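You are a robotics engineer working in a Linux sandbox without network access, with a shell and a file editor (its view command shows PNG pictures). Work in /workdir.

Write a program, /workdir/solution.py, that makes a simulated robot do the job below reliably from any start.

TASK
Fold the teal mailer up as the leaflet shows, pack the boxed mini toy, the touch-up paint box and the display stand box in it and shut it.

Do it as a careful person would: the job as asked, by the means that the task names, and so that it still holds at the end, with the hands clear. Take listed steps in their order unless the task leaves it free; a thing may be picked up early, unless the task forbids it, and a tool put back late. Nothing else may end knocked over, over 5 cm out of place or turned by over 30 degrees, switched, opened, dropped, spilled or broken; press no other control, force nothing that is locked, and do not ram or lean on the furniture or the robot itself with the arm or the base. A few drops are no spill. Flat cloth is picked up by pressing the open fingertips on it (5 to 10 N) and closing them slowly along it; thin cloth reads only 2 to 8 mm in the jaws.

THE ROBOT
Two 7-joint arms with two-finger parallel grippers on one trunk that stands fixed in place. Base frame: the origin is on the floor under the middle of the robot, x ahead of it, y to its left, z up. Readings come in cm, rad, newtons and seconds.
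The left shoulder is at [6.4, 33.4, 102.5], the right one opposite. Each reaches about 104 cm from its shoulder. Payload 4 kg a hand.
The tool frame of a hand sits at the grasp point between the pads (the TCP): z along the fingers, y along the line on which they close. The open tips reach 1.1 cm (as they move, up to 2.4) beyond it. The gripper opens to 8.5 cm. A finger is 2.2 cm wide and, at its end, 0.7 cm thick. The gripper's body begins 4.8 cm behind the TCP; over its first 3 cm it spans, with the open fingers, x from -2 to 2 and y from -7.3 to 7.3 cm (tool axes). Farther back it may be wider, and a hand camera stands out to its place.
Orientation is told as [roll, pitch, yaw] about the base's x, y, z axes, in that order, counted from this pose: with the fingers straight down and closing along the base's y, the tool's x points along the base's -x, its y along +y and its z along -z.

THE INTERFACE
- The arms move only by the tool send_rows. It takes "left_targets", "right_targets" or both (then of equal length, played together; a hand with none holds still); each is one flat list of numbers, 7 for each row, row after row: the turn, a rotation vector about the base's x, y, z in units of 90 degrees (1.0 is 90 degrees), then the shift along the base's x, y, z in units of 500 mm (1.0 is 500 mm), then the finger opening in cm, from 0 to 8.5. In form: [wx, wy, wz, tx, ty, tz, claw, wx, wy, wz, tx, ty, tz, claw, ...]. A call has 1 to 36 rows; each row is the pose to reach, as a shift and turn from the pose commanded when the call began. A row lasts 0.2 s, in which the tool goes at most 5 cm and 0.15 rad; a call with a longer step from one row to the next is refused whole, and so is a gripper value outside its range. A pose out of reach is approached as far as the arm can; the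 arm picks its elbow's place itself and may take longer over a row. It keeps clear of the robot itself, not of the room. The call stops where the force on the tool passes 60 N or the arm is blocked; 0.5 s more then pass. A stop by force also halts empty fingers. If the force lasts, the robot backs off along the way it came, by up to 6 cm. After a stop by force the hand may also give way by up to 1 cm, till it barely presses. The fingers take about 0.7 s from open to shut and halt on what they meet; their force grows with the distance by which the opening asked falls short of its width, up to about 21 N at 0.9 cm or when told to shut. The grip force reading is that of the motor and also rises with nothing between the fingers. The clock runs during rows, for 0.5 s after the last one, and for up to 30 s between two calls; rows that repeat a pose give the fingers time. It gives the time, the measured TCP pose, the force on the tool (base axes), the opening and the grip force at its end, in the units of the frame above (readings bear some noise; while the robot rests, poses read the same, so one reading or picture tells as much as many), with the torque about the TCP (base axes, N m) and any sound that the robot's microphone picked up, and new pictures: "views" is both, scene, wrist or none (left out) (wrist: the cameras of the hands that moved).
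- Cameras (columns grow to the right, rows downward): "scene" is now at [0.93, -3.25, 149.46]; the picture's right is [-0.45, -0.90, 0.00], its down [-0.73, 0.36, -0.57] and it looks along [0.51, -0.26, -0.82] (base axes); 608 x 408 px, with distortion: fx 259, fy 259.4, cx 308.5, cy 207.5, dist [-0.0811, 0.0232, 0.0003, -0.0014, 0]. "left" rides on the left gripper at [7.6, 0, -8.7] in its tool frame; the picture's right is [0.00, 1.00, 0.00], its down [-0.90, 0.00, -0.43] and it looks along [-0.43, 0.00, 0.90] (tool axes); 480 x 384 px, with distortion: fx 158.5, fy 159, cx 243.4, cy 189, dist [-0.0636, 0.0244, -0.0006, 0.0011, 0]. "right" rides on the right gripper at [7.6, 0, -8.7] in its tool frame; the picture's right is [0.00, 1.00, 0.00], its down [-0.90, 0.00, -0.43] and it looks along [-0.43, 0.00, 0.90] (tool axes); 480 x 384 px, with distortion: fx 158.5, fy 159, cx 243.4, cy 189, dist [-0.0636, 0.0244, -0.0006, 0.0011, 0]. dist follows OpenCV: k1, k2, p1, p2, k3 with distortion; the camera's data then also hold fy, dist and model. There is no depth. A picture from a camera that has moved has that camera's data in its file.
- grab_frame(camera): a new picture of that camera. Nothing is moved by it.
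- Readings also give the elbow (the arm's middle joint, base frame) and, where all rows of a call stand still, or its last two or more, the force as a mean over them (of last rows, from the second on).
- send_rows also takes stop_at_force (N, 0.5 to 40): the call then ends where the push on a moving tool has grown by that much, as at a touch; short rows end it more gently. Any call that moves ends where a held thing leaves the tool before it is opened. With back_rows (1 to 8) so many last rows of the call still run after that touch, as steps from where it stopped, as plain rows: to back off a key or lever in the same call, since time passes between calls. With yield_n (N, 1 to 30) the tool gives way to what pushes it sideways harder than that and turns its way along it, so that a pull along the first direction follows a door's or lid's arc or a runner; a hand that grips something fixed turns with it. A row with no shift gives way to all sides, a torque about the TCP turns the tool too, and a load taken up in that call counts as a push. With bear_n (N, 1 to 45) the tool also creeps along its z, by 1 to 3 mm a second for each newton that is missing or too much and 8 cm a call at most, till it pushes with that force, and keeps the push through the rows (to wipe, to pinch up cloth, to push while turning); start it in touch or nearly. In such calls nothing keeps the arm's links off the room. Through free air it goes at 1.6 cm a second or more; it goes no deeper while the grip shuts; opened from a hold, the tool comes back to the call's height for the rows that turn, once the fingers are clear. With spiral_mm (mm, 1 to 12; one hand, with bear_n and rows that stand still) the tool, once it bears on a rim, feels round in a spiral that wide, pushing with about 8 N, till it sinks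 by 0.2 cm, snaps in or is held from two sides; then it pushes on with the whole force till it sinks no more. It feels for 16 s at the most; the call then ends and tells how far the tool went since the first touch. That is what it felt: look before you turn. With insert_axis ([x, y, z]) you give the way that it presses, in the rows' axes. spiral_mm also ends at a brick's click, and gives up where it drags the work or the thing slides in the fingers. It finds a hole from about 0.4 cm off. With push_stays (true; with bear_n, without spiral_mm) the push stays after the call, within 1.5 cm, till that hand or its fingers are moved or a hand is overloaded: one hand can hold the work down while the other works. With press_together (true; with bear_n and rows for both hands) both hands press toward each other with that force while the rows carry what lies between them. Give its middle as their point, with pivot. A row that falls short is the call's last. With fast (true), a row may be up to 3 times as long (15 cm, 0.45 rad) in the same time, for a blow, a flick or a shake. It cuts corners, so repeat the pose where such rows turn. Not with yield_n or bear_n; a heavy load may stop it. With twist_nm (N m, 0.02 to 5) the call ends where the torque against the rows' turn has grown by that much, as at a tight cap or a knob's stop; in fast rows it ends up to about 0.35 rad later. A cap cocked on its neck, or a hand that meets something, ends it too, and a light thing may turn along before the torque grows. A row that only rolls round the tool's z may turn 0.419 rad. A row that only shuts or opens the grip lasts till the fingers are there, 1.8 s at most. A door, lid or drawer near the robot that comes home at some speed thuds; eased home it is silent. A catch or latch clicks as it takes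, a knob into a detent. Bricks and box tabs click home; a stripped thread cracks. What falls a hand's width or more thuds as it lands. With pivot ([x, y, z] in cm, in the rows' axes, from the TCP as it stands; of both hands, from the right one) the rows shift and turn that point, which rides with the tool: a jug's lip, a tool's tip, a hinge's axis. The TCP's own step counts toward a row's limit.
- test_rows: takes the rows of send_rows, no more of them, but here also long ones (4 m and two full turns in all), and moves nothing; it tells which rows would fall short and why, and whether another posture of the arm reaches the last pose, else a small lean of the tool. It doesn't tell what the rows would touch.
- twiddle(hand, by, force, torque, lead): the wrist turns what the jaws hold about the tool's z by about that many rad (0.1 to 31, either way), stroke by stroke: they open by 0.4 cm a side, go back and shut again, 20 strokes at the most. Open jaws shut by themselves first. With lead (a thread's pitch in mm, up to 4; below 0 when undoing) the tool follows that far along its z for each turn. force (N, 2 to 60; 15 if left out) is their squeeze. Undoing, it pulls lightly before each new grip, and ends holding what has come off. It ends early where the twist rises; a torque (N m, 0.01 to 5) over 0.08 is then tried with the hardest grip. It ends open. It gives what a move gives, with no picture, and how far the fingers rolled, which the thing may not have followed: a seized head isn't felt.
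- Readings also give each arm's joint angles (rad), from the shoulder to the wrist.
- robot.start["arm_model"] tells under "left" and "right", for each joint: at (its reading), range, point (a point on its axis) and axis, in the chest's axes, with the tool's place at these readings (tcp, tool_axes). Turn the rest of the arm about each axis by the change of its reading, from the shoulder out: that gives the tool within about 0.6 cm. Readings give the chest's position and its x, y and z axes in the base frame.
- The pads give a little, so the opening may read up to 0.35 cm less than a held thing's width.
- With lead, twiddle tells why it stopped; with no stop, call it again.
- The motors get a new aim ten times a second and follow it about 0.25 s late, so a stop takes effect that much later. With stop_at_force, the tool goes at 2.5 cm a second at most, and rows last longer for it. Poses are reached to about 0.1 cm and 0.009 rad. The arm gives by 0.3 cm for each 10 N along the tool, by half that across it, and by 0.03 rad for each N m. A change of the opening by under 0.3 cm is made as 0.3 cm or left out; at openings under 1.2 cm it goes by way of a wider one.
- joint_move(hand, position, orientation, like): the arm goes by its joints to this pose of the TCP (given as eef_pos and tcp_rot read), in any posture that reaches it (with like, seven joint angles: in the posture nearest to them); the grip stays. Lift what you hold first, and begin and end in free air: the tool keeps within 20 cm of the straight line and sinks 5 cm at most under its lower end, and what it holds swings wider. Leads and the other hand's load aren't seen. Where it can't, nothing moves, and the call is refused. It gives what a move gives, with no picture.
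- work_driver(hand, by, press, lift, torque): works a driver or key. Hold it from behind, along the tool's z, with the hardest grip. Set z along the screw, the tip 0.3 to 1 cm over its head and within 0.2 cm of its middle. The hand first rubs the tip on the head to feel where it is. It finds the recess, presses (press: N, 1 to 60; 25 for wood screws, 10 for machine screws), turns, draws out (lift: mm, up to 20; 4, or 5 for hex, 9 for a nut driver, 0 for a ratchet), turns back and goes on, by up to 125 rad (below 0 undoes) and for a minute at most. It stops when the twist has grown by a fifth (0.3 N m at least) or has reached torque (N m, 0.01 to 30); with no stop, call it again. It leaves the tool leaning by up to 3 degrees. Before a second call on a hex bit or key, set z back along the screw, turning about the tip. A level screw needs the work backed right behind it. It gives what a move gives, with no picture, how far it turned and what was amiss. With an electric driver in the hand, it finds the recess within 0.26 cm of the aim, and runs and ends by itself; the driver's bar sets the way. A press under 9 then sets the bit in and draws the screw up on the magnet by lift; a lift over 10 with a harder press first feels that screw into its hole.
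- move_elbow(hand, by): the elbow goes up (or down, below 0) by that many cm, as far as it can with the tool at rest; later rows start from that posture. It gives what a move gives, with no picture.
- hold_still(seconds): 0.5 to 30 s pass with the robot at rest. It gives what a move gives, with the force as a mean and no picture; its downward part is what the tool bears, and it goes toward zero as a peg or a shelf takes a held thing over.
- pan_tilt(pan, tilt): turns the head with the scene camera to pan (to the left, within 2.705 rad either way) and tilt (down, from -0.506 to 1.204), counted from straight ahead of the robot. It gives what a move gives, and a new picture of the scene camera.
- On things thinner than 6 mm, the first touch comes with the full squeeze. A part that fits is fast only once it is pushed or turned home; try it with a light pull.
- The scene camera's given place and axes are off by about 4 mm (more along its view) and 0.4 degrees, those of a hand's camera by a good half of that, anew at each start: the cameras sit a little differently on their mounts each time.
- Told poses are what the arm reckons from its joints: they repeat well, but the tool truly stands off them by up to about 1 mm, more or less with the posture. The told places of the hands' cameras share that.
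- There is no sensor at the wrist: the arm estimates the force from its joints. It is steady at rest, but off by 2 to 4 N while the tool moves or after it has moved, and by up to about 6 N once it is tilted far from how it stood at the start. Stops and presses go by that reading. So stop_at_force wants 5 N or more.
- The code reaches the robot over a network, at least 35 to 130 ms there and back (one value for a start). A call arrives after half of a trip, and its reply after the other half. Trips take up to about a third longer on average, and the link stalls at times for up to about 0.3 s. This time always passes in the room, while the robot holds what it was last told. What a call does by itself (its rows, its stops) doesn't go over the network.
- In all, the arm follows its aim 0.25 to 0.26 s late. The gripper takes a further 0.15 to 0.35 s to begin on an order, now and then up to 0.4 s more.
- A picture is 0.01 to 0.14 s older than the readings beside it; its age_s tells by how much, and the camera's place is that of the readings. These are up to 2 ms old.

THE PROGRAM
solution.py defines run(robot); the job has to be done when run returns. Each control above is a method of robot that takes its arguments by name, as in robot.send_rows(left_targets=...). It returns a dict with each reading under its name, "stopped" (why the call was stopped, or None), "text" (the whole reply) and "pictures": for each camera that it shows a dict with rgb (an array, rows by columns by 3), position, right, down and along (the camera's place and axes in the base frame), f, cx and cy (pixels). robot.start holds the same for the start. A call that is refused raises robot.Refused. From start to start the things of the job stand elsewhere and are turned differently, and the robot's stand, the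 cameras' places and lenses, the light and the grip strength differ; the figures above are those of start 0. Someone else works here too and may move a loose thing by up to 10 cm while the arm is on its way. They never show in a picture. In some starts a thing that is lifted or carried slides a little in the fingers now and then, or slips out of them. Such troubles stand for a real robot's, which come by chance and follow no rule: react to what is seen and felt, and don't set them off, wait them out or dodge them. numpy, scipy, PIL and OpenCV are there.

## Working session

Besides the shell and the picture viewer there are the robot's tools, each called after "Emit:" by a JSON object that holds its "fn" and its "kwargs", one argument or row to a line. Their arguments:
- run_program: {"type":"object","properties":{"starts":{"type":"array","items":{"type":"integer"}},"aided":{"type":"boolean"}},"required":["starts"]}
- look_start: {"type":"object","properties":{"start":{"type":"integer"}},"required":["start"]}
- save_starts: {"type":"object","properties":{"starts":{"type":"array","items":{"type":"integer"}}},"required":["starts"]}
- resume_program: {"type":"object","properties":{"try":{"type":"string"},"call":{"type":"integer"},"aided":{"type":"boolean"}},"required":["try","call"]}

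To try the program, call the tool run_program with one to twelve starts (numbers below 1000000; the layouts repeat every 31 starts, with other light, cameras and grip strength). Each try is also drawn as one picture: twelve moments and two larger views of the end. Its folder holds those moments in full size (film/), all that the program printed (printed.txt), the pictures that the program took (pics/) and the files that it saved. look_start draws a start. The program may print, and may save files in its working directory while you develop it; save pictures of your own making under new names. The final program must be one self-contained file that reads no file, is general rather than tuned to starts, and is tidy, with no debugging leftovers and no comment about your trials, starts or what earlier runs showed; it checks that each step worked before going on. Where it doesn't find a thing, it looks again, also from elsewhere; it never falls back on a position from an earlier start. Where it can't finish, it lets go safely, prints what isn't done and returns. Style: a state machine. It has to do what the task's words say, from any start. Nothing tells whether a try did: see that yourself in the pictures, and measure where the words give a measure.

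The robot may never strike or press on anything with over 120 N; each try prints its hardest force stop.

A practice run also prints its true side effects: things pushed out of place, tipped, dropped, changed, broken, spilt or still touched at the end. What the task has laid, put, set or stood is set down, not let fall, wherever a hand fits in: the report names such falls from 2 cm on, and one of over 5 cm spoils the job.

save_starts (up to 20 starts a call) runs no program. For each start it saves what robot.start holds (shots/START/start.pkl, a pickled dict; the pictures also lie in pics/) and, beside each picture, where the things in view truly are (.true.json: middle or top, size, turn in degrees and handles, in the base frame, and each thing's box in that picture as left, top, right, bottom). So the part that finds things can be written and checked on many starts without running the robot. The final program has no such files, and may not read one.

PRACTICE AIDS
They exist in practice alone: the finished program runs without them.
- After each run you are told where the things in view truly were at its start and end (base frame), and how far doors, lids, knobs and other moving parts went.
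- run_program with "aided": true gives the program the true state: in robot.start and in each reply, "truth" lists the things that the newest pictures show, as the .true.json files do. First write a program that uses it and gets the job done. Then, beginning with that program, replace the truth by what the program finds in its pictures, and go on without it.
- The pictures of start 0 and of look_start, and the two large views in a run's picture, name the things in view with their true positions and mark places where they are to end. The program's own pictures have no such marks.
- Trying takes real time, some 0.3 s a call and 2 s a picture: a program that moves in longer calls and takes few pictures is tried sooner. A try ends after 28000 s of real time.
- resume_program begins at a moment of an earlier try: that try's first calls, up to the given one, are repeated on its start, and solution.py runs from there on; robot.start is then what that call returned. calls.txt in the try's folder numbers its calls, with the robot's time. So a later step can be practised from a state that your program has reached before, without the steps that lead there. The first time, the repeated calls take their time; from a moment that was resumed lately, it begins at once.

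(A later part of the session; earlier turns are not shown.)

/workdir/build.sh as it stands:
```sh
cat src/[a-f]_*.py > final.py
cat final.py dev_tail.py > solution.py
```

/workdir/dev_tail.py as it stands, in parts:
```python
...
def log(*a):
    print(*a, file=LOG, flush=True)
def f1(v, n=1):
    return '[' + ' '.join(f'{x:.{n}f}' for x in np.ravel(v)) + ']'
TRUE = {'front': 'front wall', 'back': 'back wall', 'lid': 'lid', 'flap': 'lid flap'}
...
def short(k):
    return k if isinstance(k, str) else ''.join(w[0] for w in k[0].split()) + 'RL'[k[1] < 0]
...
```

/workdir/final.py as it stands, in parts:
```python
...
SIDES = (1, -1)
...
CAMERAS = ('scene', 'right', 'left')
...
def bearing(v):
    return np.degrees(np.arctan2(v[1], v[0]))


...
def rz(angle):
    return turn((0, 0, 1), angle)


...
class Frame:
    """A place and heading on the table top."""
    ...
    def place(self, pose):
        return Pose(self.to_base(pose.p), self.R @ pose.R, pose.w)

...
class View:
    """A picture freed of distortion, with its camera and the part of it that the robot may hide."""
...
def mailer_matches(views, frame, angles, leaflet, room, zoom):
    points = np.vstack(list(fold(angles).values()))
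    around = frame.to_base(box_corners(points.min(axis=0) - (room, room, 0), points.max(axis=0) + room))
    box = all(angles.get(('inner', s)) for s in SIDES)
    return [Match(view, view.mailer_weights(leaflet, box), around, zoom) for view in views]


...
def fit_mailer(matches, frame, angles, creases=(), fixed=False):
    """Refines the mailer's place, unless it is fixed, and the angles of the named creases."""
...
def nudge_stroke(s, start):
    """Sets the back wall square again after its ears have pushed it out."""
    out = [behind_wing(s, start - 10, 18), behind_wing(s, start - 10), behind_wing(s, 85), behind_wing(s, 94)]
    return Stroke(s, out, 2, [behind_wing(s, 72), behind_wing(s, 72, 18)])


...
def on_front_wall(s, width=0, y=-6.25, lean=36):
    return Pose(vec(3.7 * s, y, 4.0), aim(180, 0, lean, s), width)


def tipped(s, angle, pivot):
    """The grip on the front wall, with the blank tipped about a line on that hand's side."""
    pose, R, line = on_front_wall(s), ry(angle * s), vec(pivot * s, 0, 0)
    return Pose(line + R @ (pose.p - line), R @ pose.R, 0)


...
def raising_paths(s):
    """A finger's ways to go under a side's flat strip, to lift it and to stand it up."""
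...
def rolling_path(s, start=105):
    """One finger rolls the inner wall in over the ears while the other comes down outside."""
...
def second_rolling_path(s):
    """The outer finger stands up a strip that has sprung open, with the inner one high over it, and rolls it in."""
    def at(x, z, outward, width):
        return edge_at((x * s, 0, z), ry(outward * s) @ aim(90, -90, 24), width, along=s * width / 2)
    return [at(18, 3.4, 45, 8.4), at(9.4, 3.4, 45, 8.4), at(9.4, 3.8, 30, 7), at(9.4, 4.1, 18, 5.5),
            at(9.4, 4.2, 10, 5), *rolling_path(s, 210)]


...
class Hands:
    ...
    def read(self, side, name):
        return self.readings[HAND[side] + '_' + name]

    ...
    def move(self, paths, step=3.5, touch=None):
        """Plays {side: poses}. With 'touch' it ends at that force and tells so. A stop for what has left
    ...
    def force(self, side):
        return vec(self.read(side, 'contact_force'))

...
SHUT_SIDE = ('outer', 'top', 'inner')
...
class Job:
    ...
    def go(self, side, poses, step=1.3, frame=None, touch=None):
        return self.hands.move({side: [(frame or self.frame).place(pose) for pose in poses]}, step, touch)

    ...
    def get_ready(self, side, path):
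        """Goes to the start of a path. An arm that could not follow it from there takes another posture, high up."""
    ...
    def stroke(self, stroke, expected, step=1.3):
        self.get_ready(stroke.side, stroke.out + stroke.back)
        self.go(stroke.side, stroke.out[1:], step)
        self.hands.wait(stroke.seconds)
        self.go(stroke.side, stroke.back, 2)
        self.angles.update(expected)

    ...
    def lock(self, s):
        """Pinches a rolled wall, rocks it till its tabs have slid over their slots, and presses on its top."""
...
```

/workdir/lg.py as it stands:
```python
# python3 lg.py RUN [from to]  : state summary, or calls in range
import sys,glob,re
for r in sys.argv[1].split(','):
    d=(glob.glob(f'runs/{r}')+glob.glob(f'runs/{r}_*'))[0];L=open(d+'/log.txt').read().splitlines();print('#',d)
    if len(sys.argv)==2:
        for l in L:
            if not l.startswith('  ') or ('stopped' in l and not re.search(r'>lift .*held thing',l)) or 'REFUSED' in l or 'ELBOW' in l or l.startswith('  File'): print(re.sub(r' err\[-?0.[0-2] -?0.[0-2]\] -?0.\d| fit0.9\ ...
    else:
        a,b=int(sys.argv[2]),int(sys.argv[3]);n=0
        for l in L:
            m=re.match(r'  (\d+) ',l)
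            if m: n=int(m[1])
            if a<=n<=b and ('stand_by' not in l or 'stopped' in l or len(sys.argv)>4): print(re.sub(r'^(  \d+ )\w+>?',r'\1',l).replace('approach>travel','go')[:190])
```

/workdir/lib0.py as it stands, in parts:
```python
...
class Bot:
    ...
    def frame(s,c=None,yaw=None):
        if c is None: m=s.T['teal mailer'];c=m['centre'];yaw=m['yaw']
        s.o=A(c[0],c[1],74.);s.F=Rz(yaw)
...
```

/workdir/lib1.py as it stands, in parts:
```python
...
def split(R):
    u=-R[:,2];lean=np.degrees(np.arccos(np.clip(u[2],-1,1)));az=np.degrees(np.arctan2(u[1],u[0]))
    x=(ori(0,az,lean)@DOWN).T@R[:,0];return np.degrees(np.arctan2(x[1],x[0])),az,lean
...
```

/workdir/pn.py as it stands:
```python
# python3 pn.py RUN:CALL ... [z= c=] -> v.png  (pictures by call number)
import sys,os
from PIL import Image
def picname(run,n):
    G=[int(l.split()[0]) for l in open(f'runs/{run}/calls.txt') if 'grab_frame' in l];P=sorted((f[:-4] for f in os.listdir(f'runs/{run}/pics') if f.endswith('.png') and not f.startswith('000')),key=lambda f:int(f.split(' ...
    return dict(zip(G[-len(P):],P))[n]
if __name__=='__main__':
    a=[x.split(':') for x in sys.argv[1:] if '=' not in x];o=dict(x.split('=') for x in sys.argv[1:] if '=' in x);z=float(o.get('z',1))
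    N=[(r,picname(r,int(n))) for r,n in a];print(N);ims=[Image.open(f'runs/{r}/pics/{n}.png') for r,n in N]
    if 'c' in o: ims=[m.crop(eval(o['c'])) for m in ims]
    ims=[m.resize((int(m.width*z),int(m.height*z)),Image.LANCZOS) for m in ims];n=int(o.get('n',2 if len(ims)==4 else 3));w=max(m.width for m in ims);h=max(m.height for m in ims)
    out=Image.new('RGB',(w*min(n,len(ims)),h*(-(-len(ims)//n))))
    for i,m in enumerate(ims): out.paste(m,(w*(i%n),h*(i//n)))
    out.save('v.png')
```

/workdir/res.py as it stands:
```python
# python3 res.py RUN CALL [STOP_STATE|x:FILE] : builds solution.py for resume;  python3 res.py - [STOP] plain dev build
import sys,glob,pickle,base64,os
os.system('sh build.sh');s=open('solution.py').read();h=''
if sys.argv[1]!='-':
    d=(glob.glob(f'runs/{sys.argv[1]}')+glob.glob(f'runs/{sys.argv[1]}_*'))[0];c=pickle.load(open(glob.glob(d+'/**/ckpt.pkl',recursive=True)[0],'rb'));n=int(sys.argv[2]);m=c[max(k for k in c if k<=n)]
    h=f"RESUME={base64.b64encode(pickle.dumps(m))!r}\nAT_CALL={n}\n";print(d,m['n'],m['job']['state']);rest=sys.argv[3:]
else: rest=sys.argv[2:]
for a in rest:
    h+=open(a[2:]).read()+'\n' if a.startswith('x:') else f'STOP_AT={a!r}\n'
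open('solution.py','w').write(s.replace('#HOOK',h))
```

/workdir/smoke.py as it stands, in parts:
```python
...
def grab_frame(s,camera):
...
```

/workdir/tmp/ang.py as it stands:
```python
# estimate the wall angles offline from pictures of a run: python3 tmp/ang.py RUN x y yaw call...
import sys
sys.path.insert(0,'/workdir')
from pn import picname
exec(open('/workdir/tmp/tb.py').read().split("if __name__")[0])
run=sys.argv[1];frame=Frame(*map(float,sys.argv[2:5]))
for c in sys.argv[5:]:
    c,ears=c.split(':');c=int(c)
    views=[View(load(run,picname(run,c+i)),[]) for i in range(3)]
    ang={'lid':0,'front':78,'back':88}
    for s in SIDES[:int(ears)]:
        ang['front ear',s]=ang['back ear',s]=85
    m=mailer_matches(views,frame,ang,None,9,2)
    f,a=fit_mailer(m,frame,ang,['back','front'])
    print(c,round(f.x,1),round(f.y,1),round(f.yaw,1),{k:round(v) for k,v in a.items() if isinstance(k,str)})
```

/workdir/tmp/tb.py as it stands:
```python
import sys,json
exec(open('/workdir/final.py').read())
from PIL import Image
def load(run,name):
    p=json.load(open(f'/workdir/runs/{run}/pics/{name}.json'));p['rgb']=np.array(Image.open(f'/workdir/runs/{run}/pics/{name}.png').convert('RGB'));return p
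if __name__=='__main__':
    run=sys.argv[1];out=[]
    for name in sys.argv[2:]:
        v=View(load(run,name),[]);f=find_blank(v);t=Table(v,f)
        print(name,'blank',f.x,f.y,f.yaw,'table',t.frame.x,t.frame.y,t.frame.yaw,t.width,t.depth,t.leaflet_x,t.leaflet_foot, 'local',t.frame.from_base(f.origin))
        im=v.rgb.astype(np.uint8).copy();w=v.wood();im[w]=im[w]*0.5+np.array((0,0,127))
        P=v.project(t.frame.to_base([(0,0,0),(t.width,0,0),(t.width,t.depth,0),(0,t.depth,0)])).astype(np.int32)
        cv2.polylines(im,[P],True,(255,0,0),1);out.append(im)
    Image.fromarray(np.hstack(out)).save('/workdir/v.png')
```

```bash
cd /workdir; python3 tmp/ang.py 073_start154 53.7 -3.8 -74 121:0 137:0 160:1 183:2; python3 tmp/ang.py 074_start154 53.1 -3.8 -75 118:0 141:1 163:2;  R=073_start154; python3 pn.py $R:138 $R:161 $R:184 $R:139 $R:162 $R:185 $R:137 $R:187 $R:200 z=1.0
```

```text
121 53.3 -3.8 -75.3 {'lid': 0, 'front': 79, 'back': 92}
137 53.4 -3.9 -75.5 {'lid': 0, 'front': 74, 'back': 98}
160 53.3 -3.7 -73.9 {'lid': 0, 'front': 81, 'back': 83}
183 53.5 -3.8 -74.6 {'lid': 0, 'front': 84, 'back': 84}
118 52.8 -3.8 -75.6 {'lid': 0, 'front': 79, 'back': 92}
141 52.7 -3.8 -74.7 {'lid': 0, 'front': 80, 'back': 82}
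163 52.7 -3.8 -74.9 {'lid': 0, 'front': 84, 'back': 81}
[('073_start154', '164_right'), ('073_start154', '189_right'), ('073_start154', '214_right'), ('073_start154', '165_left'), ('073_start154', '190_left'), ('073_start154', '215_left'), ('073_start154', '163_scene'), ('073_start154', '217_scene'), ('073_start154', '231_scene')]
```

View /workdir/v.png

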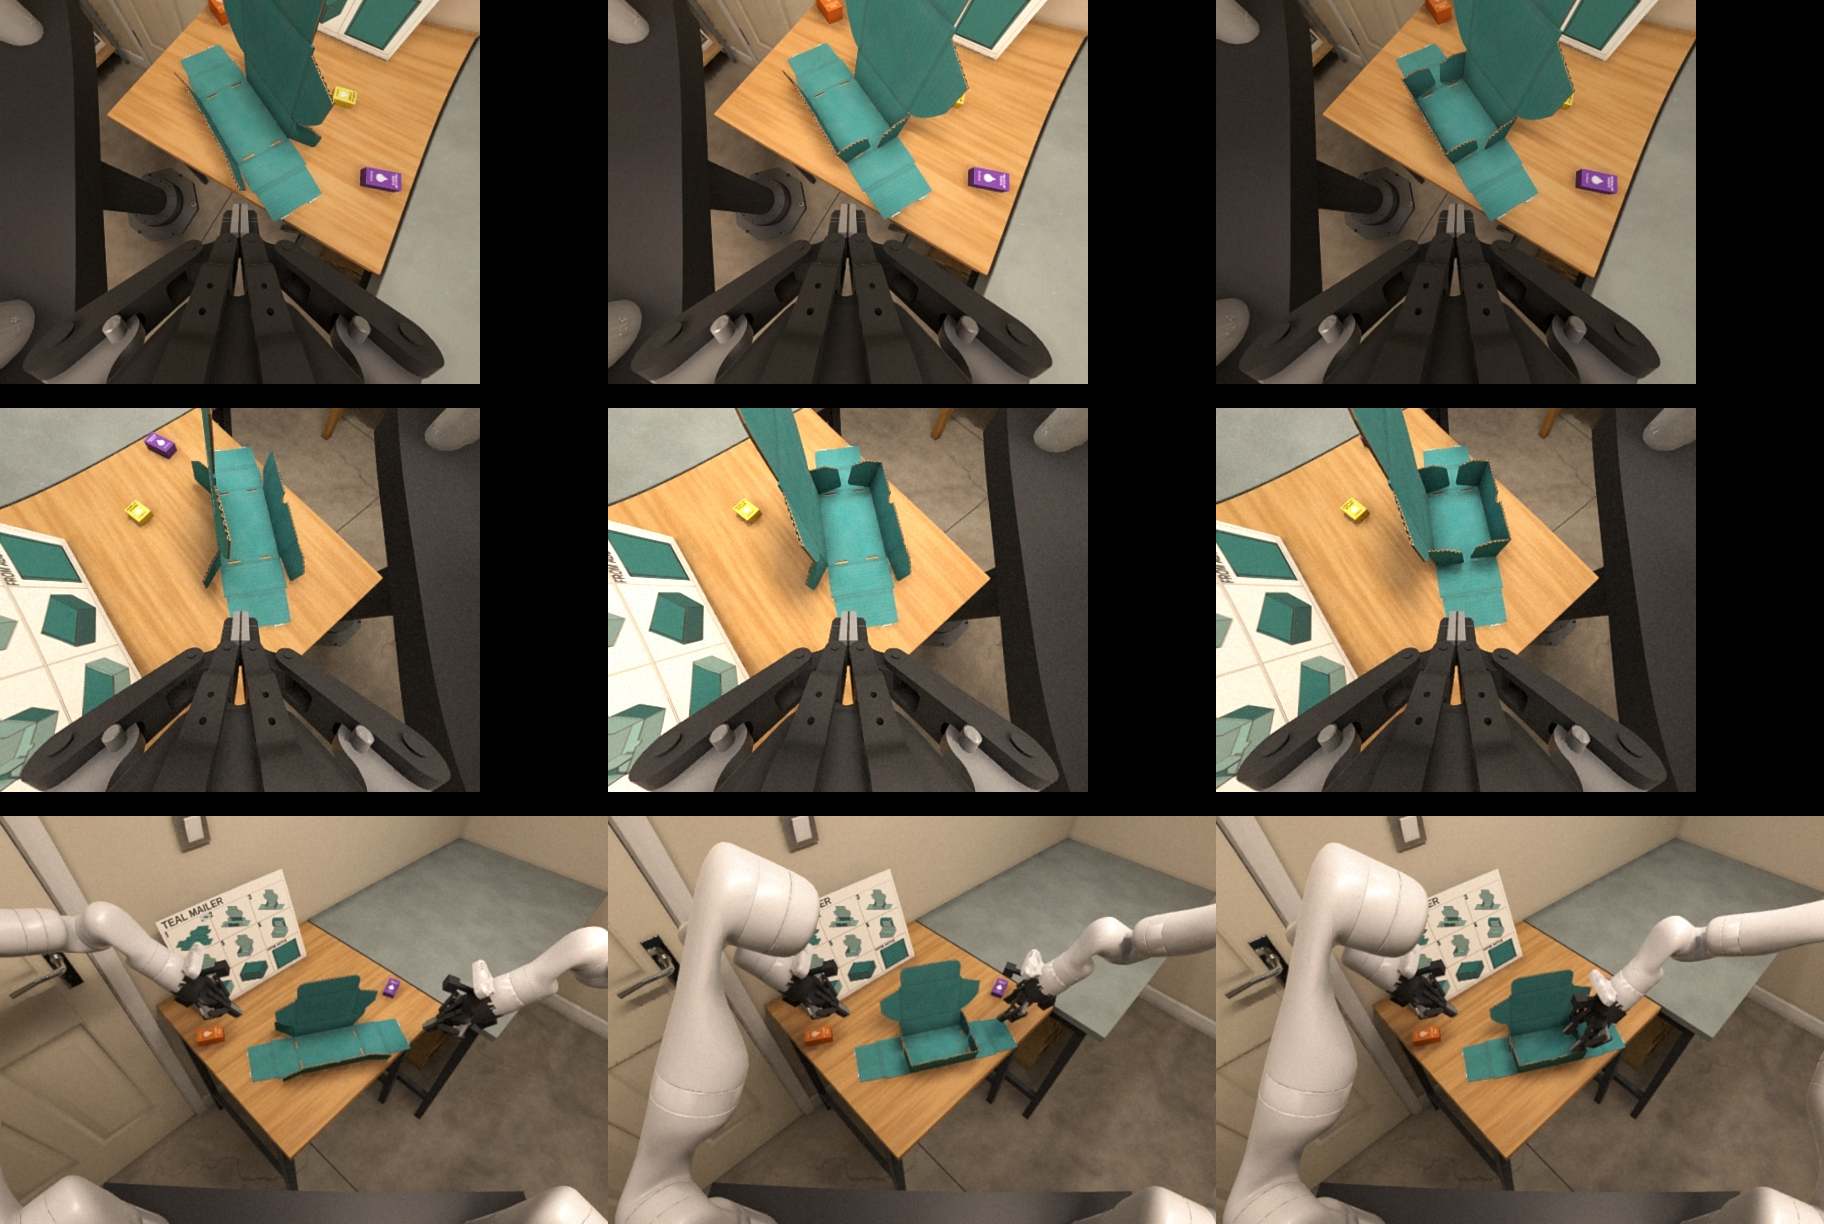

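```bash
cd /workdir; cat > tmp/e154b.py <<'EOF'
def experiment(job, spy):
    s = -1; h = job.hands
    m, g = h.sent[1], on_front_wall(1)
    yaw = bearing((m.R @ g.R.T)[:, 0]); o = m.p - rz(yaw) @ g.p
    job.frame = Frame(o[0], o[1], yaw); print('frame', o, yaw)
    job.angles.update({'back': 90, 'front': 90})
    K = [(k, s) for k in SHUT_SIDE] + [('front ear', s), ('back ear', s), 'front', 'back']
    def T(tag):
        for c in CAMERAS: spy.grab_frame(camera=c)
        g = lambda k: (lambda t: t['now'] if t and t['n'] > spy.n - 3 else np.nan)(spy.truth.get('teal mailer ' + TRUE[k]))
        print(f'{tag:9s}', ' '.join(f'{short(k)}={g(k):.1f}' for k in K), f1(h.force(s) @ job.frame.R, 0), 'w%.2f' % h.read(s, 'gripper_width'), 'clicks', h.clicks)
    T('held')
    under, lifting, standing = raising_paths(s)
    angle, pivot = (7, 22.5)
    job.get_ready(s, under + lifting + standing + rolling_path(s)); T('ready')
    job.go(-s, [tipped(-s, angle, pivot)], 0.5)
    job.go(s, under[1:]); T('under')
    h.move({-s: [job.frame.place(tipped(-s, a, pivot)) for a in (angle / 2, 0)], s: [job.frame.place(pose) for pose in lifting]}, 1.0); T('lifting')
    for i, p in enumerate(standing):
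        job.go(s, [p], 1.5); T(f'stand{i}')
    P = rolling_path(s)
    job.go(s, P[:3], 0.9); T('r135')
    job.go(s, P[3:7], 0.9); T('r195')
    job.go(s, P[7:], 0.9); T('rolled')
    try: job.lock(s)
    except Trouble as e: print(e)
    T('locked')
    if h.clicks: return
    job.stroke(nudge_stroke(s, 82), {'back': 90}); T('nudged')
    path = second_rolling_path(s)
    job.get_ready(s, path); T('ready2')
    job.go(s, path[1:2], 0.9); T('stood2')
    job.go(s, path[2:], 0.9); T('rolled2')
    try: job.lock(s)
    except Trouble as e: print(e)
    T('locked2')
EOF
python3 res.py 074_start154 165 x:tmp/e154b.py
```

```text
runs/074_start154 165 ears
```

Emit:
{"fn": "resume_program", "kwargs": {
  "try": "073_start154",
  "call": 204,
  "aided": true
}}

```text
start 154: the program ran to its end; ended at 510 s after 92 calls; force stops 0; side effects: mailer front is still touched; picture: runs/076_start154/film.png
truly, at the start (base frame, cm): teal mailer middle [54.6, -2.5, 74.1], turned -35.0 degrees; boxed mini toy middle [56.1, 30.0, 75.3], turned -165.0 degrees; teal mailer inside top [54.8, -2.2, 74.3], turned -35.0 degrees; touch-up paint box middle [76.7, -24.7, 74.9], turned -116.0 degrees; display stand box middle [80.5, -6.8, 74.8], turned -128.0 degrees; teal mailer left back ear middle [50.3, 11.8, 74.1], turned to 0.0 degrees (shut 90.0, open 0.0); teal mailer left inner wall middle [38.8, 8.7, 74.1], turned to 0.0 degrees (shut 90.0, open 0.0); teal mailer left wall top middle [41.6, 6.8, 74.1], turned to 0.0 degrees (shut 90.0, open 0.0); teal mailer left outer wall middle [44.4, 4.7, 74.1], turned to 0.0 degrees (shut 90.0, open 0.0); teal mailer right front ear middle [58.9, -16.8, 74.1], turned to -0.0 degrees (shut 90.0, open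 0.0); teal mailer front wall middle [49.2, -10.1, 74.1], turned to 0.0 degrees (shut 90.0, open 0.0); teal mailer left lid wing middle [56.8, 18.7, 74.1], turned to 0.0 degrees (shut 90.0, open 0.0); teal mailer left front ear middle [39.7, -3.2, 74.1], turned to -0.0 degrees (shut 90.0, open 0.0); teal mailer back wall middle [60.0, 5.1, 74.1], turned to -0.0 degrees (shut 90.0, open 0.0); teal mailer right outer wall middle [64.8, -9.8, 74.1], turned to 0.0 degrees (shut 90.0, open 0.0); teal mailer right wall top middle [67.6, -11.8, 74.1], turned to 0.0 degrees (shut 90.0, open 0.0)
truly, at the end (base frame, cm): teal mailer middle [53.6, -3.9, 74.2], turned -74.0 degrees; boxed mini toy middle [56.1, 30.0, 75.3], turned -165.0 degrees; teal mailer inside top [54.0, -3.8, 74.3], turned -74.0 degrees; touch-up paint box middle [76.7, -24.7, 74.9], turned -116.0 degrees; teal mailer right front ear middle [52.8, -13.5, 77.2], turned to 89.6 degrees (shut 90.0, open 0.0); teal mailer front wall middle [47.7, -5.6, 77.3], turned to 89.9 degrees (shut 90.0, open 0.0); teal mailer left inner wall middle [50.7, 6.2, 80.7], turned to 69.4 degrees (shut 90.0, open 0.0); teal mailer left lid wing middle [56.5, 7.9, 86.5], turned to 9.9 degrees (shut 90.0, open 0.0); teal mailer left back ear middle [54.4, 6.0, 77.3], turned to 85.4 degrees (shut 90.0, open 0.0); teal mailer left front ear middle [47.8, 4.0, 77.2], turned to 86.9 degrees (shut 90.0, open 0.0); teal mailer left outer wall middle [50.5, 7.1, 76.6], turned to 50.3 degrees (shut 90.0, open 0.0); teal mailer lid middle [59.8, -2.0, 86.5], turned to 0.9 degrees (shut 90.0, open 0.0); teal mailer right back ear middle [59.6, -11.8, 77.3], turned to 83.2 degrees (shut 90.0, open 0.0); teal mailer right outer wall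 middle [57.1, -15.9, 74.2], turned to 0.6 degrees (shut 90.0, open 0.0); teal mailer back wall middle [59.6, -2.1, 77.3], turned to 88.2 degrees (shut 90.0, open 0.0); teal mailer tuck flap middle [59.9, -2.0, 95.2], turned to -0.0 degrees (shut 90.0, open 0.0)
truly, parts that move: teal mailer left back ear turns from 90 (shut) to 0 (open) degrees: 0 at the start, -67.9 to 144.1 on the way, 85.4 at the end; teal mailer left inner wall turns from 90 (shut) to 0 (open) degrees: 0 at the start, 0 to 117.6 on the way, 69.4 at the end; teal mailer left wall top turns from 90 (shut) to 0 (open) degrees: 0 at the start, -0.6 to 75.4 on the way, 40.3 at the end; teal mailer left outer wall turns from 90 (shut) to 0 (open) degrees: 0 at the start, 0 to 90.4 on the way, 50.3 at the end; teal mailer right front ear turns from 90 (shut) to 0 (open) degrees: -0 at the start, -25.5 to 154.9 on the way, 89.6 at the end; teal mailer front wall turns from 90 (shut) to 0 (open) degrees: 0 at the start, 0 to 145.6 on the way, 89.9 at the end; teal mailer left lid wing turns from 90 (shut) to 0 (open) degrees: 0 at the start, 0 to 15 on the way, 9.9 at the end; teal mailer left front ear turns from 90 (shut) to 0 (open) degrees: -0 at the start, -25.5 to 150.2 on the way, 86.9 at the end
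frame [53.70445544 -3.69615987 74.00835938] -73.84420027750738
held      oL=nan tL=nan iL=nan feL=86.8 beL=nan front=90.1 back=91.2 [3 -1 1] w0.00 clicks 0
ready     oL=nan tL=-0.4 iL=0.4 feL=86.8 beL=nan front=90.1 back=91.0 [2 -1 3] w0.00 clicks 0
under     oL=0.0 tL=-0.4 iL=0.4 feL=86.8 beL=83.3 front=84.1 back=91.0 [2 -2 2] w0.00 clicks 0
lifting   oL=22.5 tL=8.3 iL=7.4 feL=86.8 beL=83.5 front=89.6 back=90.2 [1 -1 -1] w0.00 clicks 0
stand0    oL=30.7 tL=9.1 iL=8.2 feL=86.8 beL=83.9 front=89.7 back=89.5 [-0 -1 1] w0.00 clicks 0
stand1    oL=39.9 tL=8.2 iL=7.5 feL=86.8 beL=84.6 front=89.9 back=88.9 [1 0 0] w0.00 clicks 0
stand2    oL=54.7 tL=7.5 iL=6.9 feL=87.2 beL=85.9 front=89.9 back=88.2 [1 0 2] w0.00 clicks 0
stand3    oL=69.8 tL=7.0 iL=6.2 feL=88.2 beL=84.5 front=89.9 back=nan [-1 1 1] w0.00 clicks 0
stand4    oL=86.9 tL=6.3 iL=5.8 feL=89.3 beL=88.8 front=89.7 back=nan [0 -1 2] w0.00 clicks 0
r135      oL=90.4 tL=36.4 iL=13.5 feL=90.1 beL=91.4 front=89.7 back=nan [0 -1 5] w4.68 clicks 0
r195      oL=90.1 tL=75.4 iL=36.9 feL=89.6 beL=94.9 front=89.9 back=81.8 [3 -1 4] w6.43 clicks 0
rolled    oL=89.4 tL=72.2 iL=101.2 feL=89.5 beL=89.6 front=89.7 back=82.6 [5 -2 1] w1.56 clicks 0
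locked    oL=40.0 tL=40.2 iL=65.2 feL=85.8 beL=83.3 front=89.9 back=85.6 [0 -1 1] w0.00 clicks 0
nudged    oL=nan tL=nan iL=nan feL=86.9 beL=nan front=90.0 back=89.2 [2 -1 1] w0.00 clicks 0
ready2    oL=40.1 tL=40.2 iL=65.2 feL=86.9 beL=85.0 front=90.0 back=89.2 [2 -2 2] w8.45 clicks 0
stood2    oL=88.9 tL=40.1 iL=65.1 feL=89.5 beL=89.5 front=90.0 back=88.4 [-1 0 2] w8.47 clicks 0
rolled2   oL=90.0 tL=64.0 iL=112.9 feL=89.6 beL=nan front=90.0 back=88.4 [2 -1 2] w1.49 clicks 0
locked2   oL=50.3 tL=40.3 iL=69.4 feL=86.9 beL=85.4 front=89.9 back=88.2 [2 -1 1] w0.00 clicks 0
```

```bash
cd /workdir
python3 - <<'EOF'
import glob,re
for d in sorted(glob.glob('runs/06[129]_*')+glob.glob('runs/072_*')+glob.glob('runs/074_*')):
    try: L=open(d+'/log.txt').read().splitlines()
    except: continue
    back=''.join(re.search(r'stroke (\w)\d',l)[1] for l in L if re.match(r'  \d+ back_wall>stroke \w\d',l))[::2]
    nud=''.join(re.search(r'stroke (\w)\d',l)[1] for l in L if re.search(r'square_back_wall>stroke \w\d',l))[::2]
    sw=[l for l in L if l.startswith('== side walls')]
    w=re.findall(r'w[RL]=-?\d+(?:/-?\d+)?',sw[0]) if sw else ''
    e=[l for l in L if l.startswith('== ears')]
    ew=re.findall(r'(?:w[RL]|back)=-?\d+(?:/-?\d+)?',e[-1]) if e else ''
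    rolls=[re.search(r'F(\[[^]]*\]) (w\S+)',l).groups() for l in L if re.search(r'side_walls>roll [lr]2\d ',l)]
    print(d[5:],'back',back,'nudge',nud,ew,w,len(sw),[' '.join(r) for r in rolls][:1])
EOF
```

```text
061_start31 back ll nudge l ['back=81/80'] ['wR=-2/0', 'wL=0/1'] 2 ['[3 1 2] w1.75']
061_start32 back ll nudge l ['back=82/81'] ['wR=-1/0', 'wL=4/1'] 2 ['[2 -2 5] w2.16']
061_start33 back ll nudge l ['back=82/81'] ['wR=-6/0', 'wL=3/1'] 2 ['[4 -0 3] w1.87']
061_start34 back ll nudge l ['back=81/80'] ['wR=-2/0', 'wL=3/1'] 2 ['[4 -0 4] w2.04']
061_start35 back ll nudge l ['back=82/80'] ['wR=1/0', 'wL=4/1'] 2 ['[4 -1 3] w2.45']
061_start45 back ll nudge l ['back=82/81'] ['wR=1/0', 'wL=2/1'] 2 ['[6 1 2] w2.48']
061_start50 back rr nudge r ['back=80/80'] ['wR=-1/1', 'wL=2/0'] 2 ['[4 -4 5] w1.68']
061_start52 back ll nudge l ['back=82/80'] [] 7 ['[4 -3 4] w2.47']
061_start54 back ll nudge l ['back=83/81'] ['wR=-3/0', 'wL=4/1'] 2 ['[2 2 3] w2.04']
061_start73 back ll nudge l ['back=80/80'] ['wR=-0/0', 'wL=11/9'] 2 ['[6 -3 1] w2.40']
062_start37 back ll nudge l ['back=82/80'] ['wR=-1/0', 'wL=3/1'] 2 ['[4 3 0] w2.45']
062_start38 back l nudge l ['back=80/79'] ['wR=-4/0', 'wL=10/10'] 2 ['[4 -4 3] w1.72']
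062_start40 back ll nudge l ['back=82/81'] ['wR=-5/0', 'wL=3/1'] 2 ['[6 -3 1] w2.48']
062_start41 back rr nudge r ['back=81/80'] ['wR=2/1', 'wL=2/0'] 2 ['[4 1 3] w2.39']
062_start43 back l nudge lllllll ['back=79/78', 'wL=0/9'] ['wL=0/10'] 7 ['[3 1 -0] w1.44']
062_start49 back l nudge lllllll ['back=79/78'] [] 7 ['[4 1 -1] w1.60']
062_start67 back ll nudge l ['back=82/80'] ['wR=-1/1', 'wL=0/1'] 2 ['[2 -0 4] w1.89']
062_start75 back ll nudge l ['back=82/80'] ['wR=-2/0', 'wL=3/1'] 2 ['[6 -1 5] w2.18']
062_start81 back rr nudge rrrrr ['back=80/80'] [] 7 ['[3 1 1] w0.92']
062_start83 back ll nudge l ['back=81/80'] ['wR=-2/0', 'wL=3/1'] 2 ['[2 -2 5] w1.76']
069_start101 back ll nudge l ['back=83/82'] ['wR=-6/0', 'wL=3/1'] 2 ['[4 1 5] w2.05']
069_start104 back ll nudge l ['back=80/80'] ['wR=-2/0', 'wL=5/1'] 2 ['[5 -0 3] w2.36']
069_start105 back ll nudge l ['back=80/80'] ['wR=-2/0', 'wL=4/1'] 2 ['[5 1 5] w2.12']
069_start106 back ll nudge l ['back=82/81'] ['wR=-2/0', 'wL=3/1'] 2 ['[3 -0 3] w2.31']
069_start111 back ll nudge l ['back=82/81'] ['wR=-1/0', 'wL=3/1'] 2 ['[5 -2 2] w2.52']
069_start112 back rrr nudge r ['back=83/82'] ['wR=-3/1', 'wL=-5/0'] 2 ['[8 -0 6] w2.39']
069_start114 back ll nudge l ['back=83/82'] ['wR=-2/0', 'wL=3/1'] 2 ['[3 -1 6] w1.96']
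069_start93 back ll nudge l ['back=81/80'] ['wR=-2/0', 'wL=3/1'] 2 ['[4 -1 -1] w2.48']
069_start94 back ll nudge l ['back=83/82'] ['wR=-2/0', 'wL=3/1'] 2 ['[2 -1 3] w2.44']
069_start95 back ll nudge l ['back=82/81'] ['wR=-5/0', 'wL=4/1'] 2 ['[6 -1 5] w2.36']
069_start96 back ll nudge l ['back=81/80'] ['wR=-4/0', 'wL=3/1'] 2 ['[6 1 3] w2.44']
069_start98 back ll nudge l ['back=83/82'] ['wR=-2/1', 'wL=3/1'] 2 ['[-0 -1 4] w1.88']
072_start135 back ll nudge l ['back=80'] ['wR=-2', 'wL=12'] 2 ['[5 -3 4] w1.72']
072_start136 back ll nudge l ['back=81'] ['wR=-1', 'wL=14'] 3 ['[6 1 2] w2.40']
072_start142 back ll nudge l ['back=83'] ['wR=-1', 'wL=3'] 2 ['[8 0 4] w2.45']
072_start143 back rrr nudge rr ['back=83'] [] 3 ['[9 0 4] w2.45']
072_start144 back ll nudge l ['back=84'] ['wR=-0', 'wL=3'] 2 ['[4 1 6] w1.96']
072_start146 back ll nudge l ['back=82'] ['wR=-2', 'wL=3'] 2 ['[1 1 4] w1.84']
072_start147 back ll nudge l ['back=81'] ['wR=-3', 'wL=2'] 2 ['[2 -3 6] w1.87']
072_start148 back ll nudge l ['back=82'] ['wR=-1', 'wL=1'] 2 ['[3 -1 4] w2.41']
072_start149 back ll nudge l ['back=81'] ['wR=-2', 'wL=3'] 2 ['[3 0 3] w1.92']
072_start150 back ll nudge l ['back=82'] ['wR=-0', 'wL=1'] 2 ['[3 -2 6] w1.92']
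072_start151 back l nudge l ['back=81'] ['wR=-6', 'wL=13'] 2 ['[4 0 3] w1.56']
072_start152 back ll nudge l ['back=82'] ['wR=-4', 'wL=3'] 2 ['[2 1 4] w1.87']
074_start154 back l nudge l ['back=82/81'] ['wR=-4/0', 'wL=11/10'] 2 ['[4 -1 5] w2.04']
074_start170 back ll nudge l ['back=83/82'] ['wR=-2/0', 'wL=3/1'] 2 ['[1 -2 4] w1.94']
074_start171 back ll nudge l ['back=83/82'] ['wR=0/0', 'wL=0/1'] 2 ['[7 1 7] w2.43']
```

```bash
cd /workdir; cat > tmp/ang2.py <<'EOF'
import sys
sys.path.insert(0,'/workdir')
from pn import picname
exec(open('/workdir/tmp/tb.py').read().split("if __name__")[0])
run=sys.argv[1];frame=Frame(*map(float,sys.argv[2:5]))
for c in sys.argv[5:]:
    c,ears=c.split(':');c=int(c)
    views=[View(load(run,picname(run,c+i)),[]) for i in range(3)]
    ang={'lid':0,'front':78,'back':88}
    for s in SIDES: ang['back ear',s]=-25
    for s in SIDES[:int(ears)]:
        ang['front ear',s]=ang['back ear',s]=85
    m=mailer_matches(views,frame,ang,None,9,2)
    f,a=fit_mailer(m,frame,ang,['back','front'])
    f,a=fit_mailer(m,f,a,['back','lid',('wing',1),('wing',-1)])
    print(c,round(f.x,1),round(f.y,1),round(f.yaw,1),{k:round(a[k]) for k in ['back','lid',('wing',1),('wing',-1)]})
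EOF
python3 tmp/ang2.py 073_start154 53.7 -3.8 -74 121:0 137:0 160:1 183:2; python3 tmp/ang2.py 074_start154 53.1 -3.8 -75 118:0 141:1 163:2; python3 tmp/ang2.py 074_start171 54.1 -0.6 -71 125:0 141:0 162:1 184:2; grep -E "wL=" runs/062_start43/log.txt runs/062_start38/log.txt runs/061_start73/log.txt | cut -c1-150 | head -12; python3 lg.py 074_start154 102 165 | cut -c1-130;  python3 lg.py 074_start171 110 143 | grep stroke | cut -c1-130
```

```text
121 53.4 -4.0 -75.4 {'back': 92, 'lid': 0, ('wing', 1): 0, ('wing', -1): 10}
137 53.4 -3.9 -75.5 {'back': 97, 'lid': 0, ('wing', 1): -1, ('wing', -1): 11}
160 53.6 -3.7 -74.7 {'back': 83, 'lid': 1, ('wing', 1): -2, ('wing', -1): 9}
183 53.5 -3.7 -74.7 {'back': 84, 'lid': 0, ('wing', 1): 0, ('wing', -1): 9}
118 52.8 -3.9 -75.9 {'back': 92, 'lid': 0, ('wing', 1): 0, ('wing', -1): 11}
141 52.9 -3.8 -75.2 {'back': 81, 'lid': 1, ('wing', 1): -1, ('wing', -1): 9}
163 52.8 -3.8 -75.3 {'back': 81, 'lid': 0, ('wing', 1): -2, ('wing', -1): 8}
125 53.9 -0.7 -71.2 {'back': 88, 'lid': 0, ('wing', 1): 0, ('wing', -1): 2}
141 53.9 -0.8 -71.6 {'back': 94, 'lid': 0, ('wing', 1): 0, ('wing', -1): 0}
162 54.0 -0.6 -70.8 {'back': 84, 'lid': 0, ('wing', 1): 0, ('wing', -1): 0}
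184 54.0 -0.7 -71.0 {'back': 82, 'lid': 0, ('wing', 1): 0, ('wing', -1): 0}
runs/062_start43/log.txt:== back wall 104-120 t284 M(44.0 -34.5 -84) err[-0.1 0.0] -0.2 front=81/78 back=90/89 beR=0/-19 beL=0/-19 wL=0/9
runs/062_start43/log.txt:== ears 120-142 t340 M(44.0 -34.4 -84) err[-0.1 -0.0] -0.3 front=76/73 back=80/80 feL=10/-1 beL=-30/-19 wL=0/9
runs/062_start43/log.txt:== ears 142-166 t414 M(44.0 -34.4 -84) err[-0.1 -0.0] -0.3 front=77/72 back=79/78 wL=0/9
runs/062_start43/log.txt:== side walls 166-225 t543 M(43.6 -34.7 -84) err[-0.0 -0.0] 0.1 front=84/80 back=87/86 oL=11/13 tL=11/35 iL=92/66 wL=0/10
runs/062_start43/log.txt:== side walls 225-253 t603 M(43.6 -34.7 -84) err[-0.0 0.1] 0.1 front=84/90 back=90/85 feL=80/90 beL=80/90 oL=11/8 tL=11/45 iL
runs/062_start43/log.txt:== side walls 267-295 t709 M(43.5 -34.7 -84) err[-0.2 0.1] -0.5 front=88/90 back=90/85 oL=15/10 tL=12/45 iL=95/86 wL=0/10
runs/062_start43/log.txt:== side walls 306-334 t791 M(43.1 -34.9 -81) err[0.0 0.0] -0.1 front=83/90 back=90/85 beR=90/81 feL=80/90 beL=80/90 oL=13/6 t
runs/062_start43/log.txt:== side walls 348-376 t900 M(43.0 -34.7 -81) err[0.0 0.1] -0.1 front=84/90 back=90/85 beR=90/81 feL=80/90 beL=80/90 oL=14/9 t
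runs/062_start43/log.txt:== side walls 387-415 t981 M(42.6 -34.8 -78) err[0.0 0.2] -0.3 front=85/90 back=90/85 beR=90/81 feL=80/90 beL=80/90 oL=13/8 t
runs/062_start43/log.txt:== side walls 429-457 t1089 M(42.5 -34.8 -78) err[0.0 0.0] 0.1 front=84/90 back=90/85 beR=90/81 oL=13/9 tL=1/45 iL=105/85 wL=
runs/062_start38/log.txt:== side walls 174-216 t449 M(56.1 -6.1 -76) err[0.0 0.2] -0.3 wR=-4/0 wL=10/10
runs/062_start38/log.txt:== side walls 216-246 t515 M(56.0 -6.2 -75) err[0.1 -0.0] 1.9 wR=1/0 wL=8/10
# runs/074_start154
  103 pin>go>follow r9 p[18.4 0.7 9.9] F[-0 0 1] w6.55
  105 pin>approach>get_ready>travel>follow r4 p[18.5 0.7 1.3] F[1 2 1] w6.55
  106 pin>press r4 p[18.4 0.6 0.8] F[0 -1 31] w6.91 g11.8
  107 stroke>get_ready>travel>follow l7 p[-17.1 13.4 15.6] F[1 -2 2] w0.00
  108 stroke>get_ready>travel>follow l7 p[-12.8 22.8 11.1] F[2 -0 1] w0.00
  109 stroke>get_ready>travel>follow l2 p[-12.7 22.9 5.5] F[3 -1 0] w0.00
  111 stroke l28 p[-2.8 2.5 3.4] F[-2 7 31] w0.00
  112 stroke>wait r0 p[18.4 0.5 0.8] F[-0 -1 30] w6.96 g11.8 l0 p[-2.8 1.9 2.4] F[2 3 16] w0.00
  113 stroke l21 p[-12.7 13.1 16.3] F[1 -2 -0] w0.00
  114 lift r2 p[18.4 0.3 4.8] F[1 1 -1] w6.53 stopped in row 2 (right hand): the held thing left the tool; the commanded pose is n
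  115 lift r1 p[18.4 0.2 5.0] F[2 2 -1] w6.53
== back wall 102-120 t244 M(53.0 -3.9 -75) err[-0.1 0.1] 1.1 front=76/74 back=93/92 feR=0/-11 beR=0/-28 feL=0/-11 beL=0/-28
  121 pin>go>follow l7 p[-16.1 -0.0 10.0] F[2 -1 2] w6.48
  122 pin>go>follow l1 p[-16.2 -0.0 10.0] F[2 -1 1] w6.48
  124 pin>approach>get_ready>travel>follow l4 p[-16.1 -0.0 1.4] F[2 0 1] w6.48
  125 pin>press l4 p[-16.2 -0.1 0.7] F[0 -4 37] w6.91 g14.1
  126 stroke>get_ready>travel>follow r16 p[16.0 11.6 3.2] F[2 2 -0] w0.00
  128 stroke r23 p[6.1 3.0 3.9] F[2 0 -1] w0.00
  129 stroke>wait r0 p[6.1 3.0 4.0] F[2 0 -1] w0.00 l0 p[-16.2 -0.1 0.7] F[0 -4 37] w6.91 g14.2
  130 stroke r10 p[15.0 2.6 3.5] F[3 2 -1] w0.00
  131 stroke>get_ready>travel>follow r14 p[13.5 -11.2 2.8] F[1 1 -0] w0.00
  133 stroke r16 p[6.2 -3.6 2.8] F[2 1 -0] w0.00
  134 stroke>wait r0 p[6.2 -3.6 2.8] F[2 1 -1] w0.00 l0 p[-16.2 -0.0 0.7] F[-0 -3 38] w6.91 g14.3
  135 stroke r6 p[15.1 -3.2 2.8] F[0 0 -0] w0.00
  136 lift l2 p[-16.3 -0.3 4.7] F[2 -0 0] w6.41 stopped in row 2 (left hand): the held thing left the tool; the commanded pose is 
  137 lift l1 p[-16.4 -0.2 5.0] F[3 0 0] w6.41
== ears 120-143 t294 M(53.1 -3.8 -75) err[-0.1 0.1] 0.4 front=78/75 back=83/82
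  144 pin>go>follow r12 p[16.1 0.1 10.1] F[2 2 0] w6.48
  146 pin>approach>get_ready>travel>follow r4 p[16.0 -0.0 1.4] F[2 2 0] w6.48
  147 pin>press r4 p[16.1 -0.0 0.8] F[2 -1 28] w6.84 g10.0
  148 stroke>get_ready>travel>follow l7 p[-16.1 11.9 3.3] F[2 -0 2] w0.00
  149 stroke>get_ready>travel>follow r0 p[16.1 -0.0 0.8] F[2 -1 28] w6.89 g9.6 l0 p[-16.2 11.9 3.2] F[3 -2 3] w0.00
  151 stroke l23 p[-6.2 3.3 3.9] F[0 -2 1] w0.00 Q[1.4 0.9 0.8 2.1 -2.9 0.3 2.1]
  152 stroke>wait r0 p[16.1 -0.0 0.8] F[2 -1 28] w6.89 g9.9 l0 p[-6.2 3.3 3.9] F[1 -2 1] w0.00 Q[1.4 0.9 0.8 2.1 -2.9 0.3 2.1]
  153 stroke l10 p[-15.0 2.9 3.5] F[3 -1 1] w0.00
  154 stroke>get_ready>travel>follow l12 p[-13.4 -11.2 2.8] F[1 1 2] w0.00
  156 stroke l16 p[-6.1 -3.5 2.8] F[-1 1 -0] w0.00
  157 stroke>wait r0 p[16.1 -0.0 0.8] F[2 -1 28] w6.89 g10.7 l0 p[-6.2 -3.5 2.8] F[-1 1 0] w0.00
  158 stroke l6 p[-15.0 -3.1 2.8] F[2 -0 1] w0.00
  159 lift r2 p[16.1 -0.4 5.1] F[2 2 -2] w6.48 stopped in row 2 (right hand): the held thing left the tool; the commanded pose is 
  160 lift r1 p[16.0 -0.4 5.0] F[2 2 -1] w6.48
== ears 143-165 t345 M(53.0 -3.8 -75) err[-0.1 0.0] 0.2 front=80/77 back=82/81
  115 stroke>get_ready>travel>follow l9 p[-15.7 16.2 15.1] F[1 -2 -1] w0.00
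  116 stroke>get_ready>travel>follow l7 p[-12.8 22.9 5.4] F[1 -1 1] w0.00
  118 stroke l28 p[-2.9 2.4 3.1] F[-2 6 25] w0.00
  119 stroke>wait r0 p[18.5 0.6 0.8] F[1 -3 30] w6.75 g10.7 l0 p[-2.9 2.0 2.5] F[-0 4 17] w0.00
  120 stroke l20 p[-12.7 13.1 16.4] F[1 -0 -1] w0.00
  132 stroke>get_ready>travel>follow l8 p[-12.7 9.7 16.8] F[2 -1 -0] w0.00
  134 stroke l21 p[-3.0 2.2 3.2] F[-4 4 23] w0.00
  135 stroke>wait r0 p[18.4 0.6 0.8] F[1 -2 31] w6.72 g10.3 l0 p[-3.0 1.8 2.5] F[-0 2 12] w0.00
  136 stroke l21 p[-12.7 13.0 16.4] F[1 -1 0] w0.00
```

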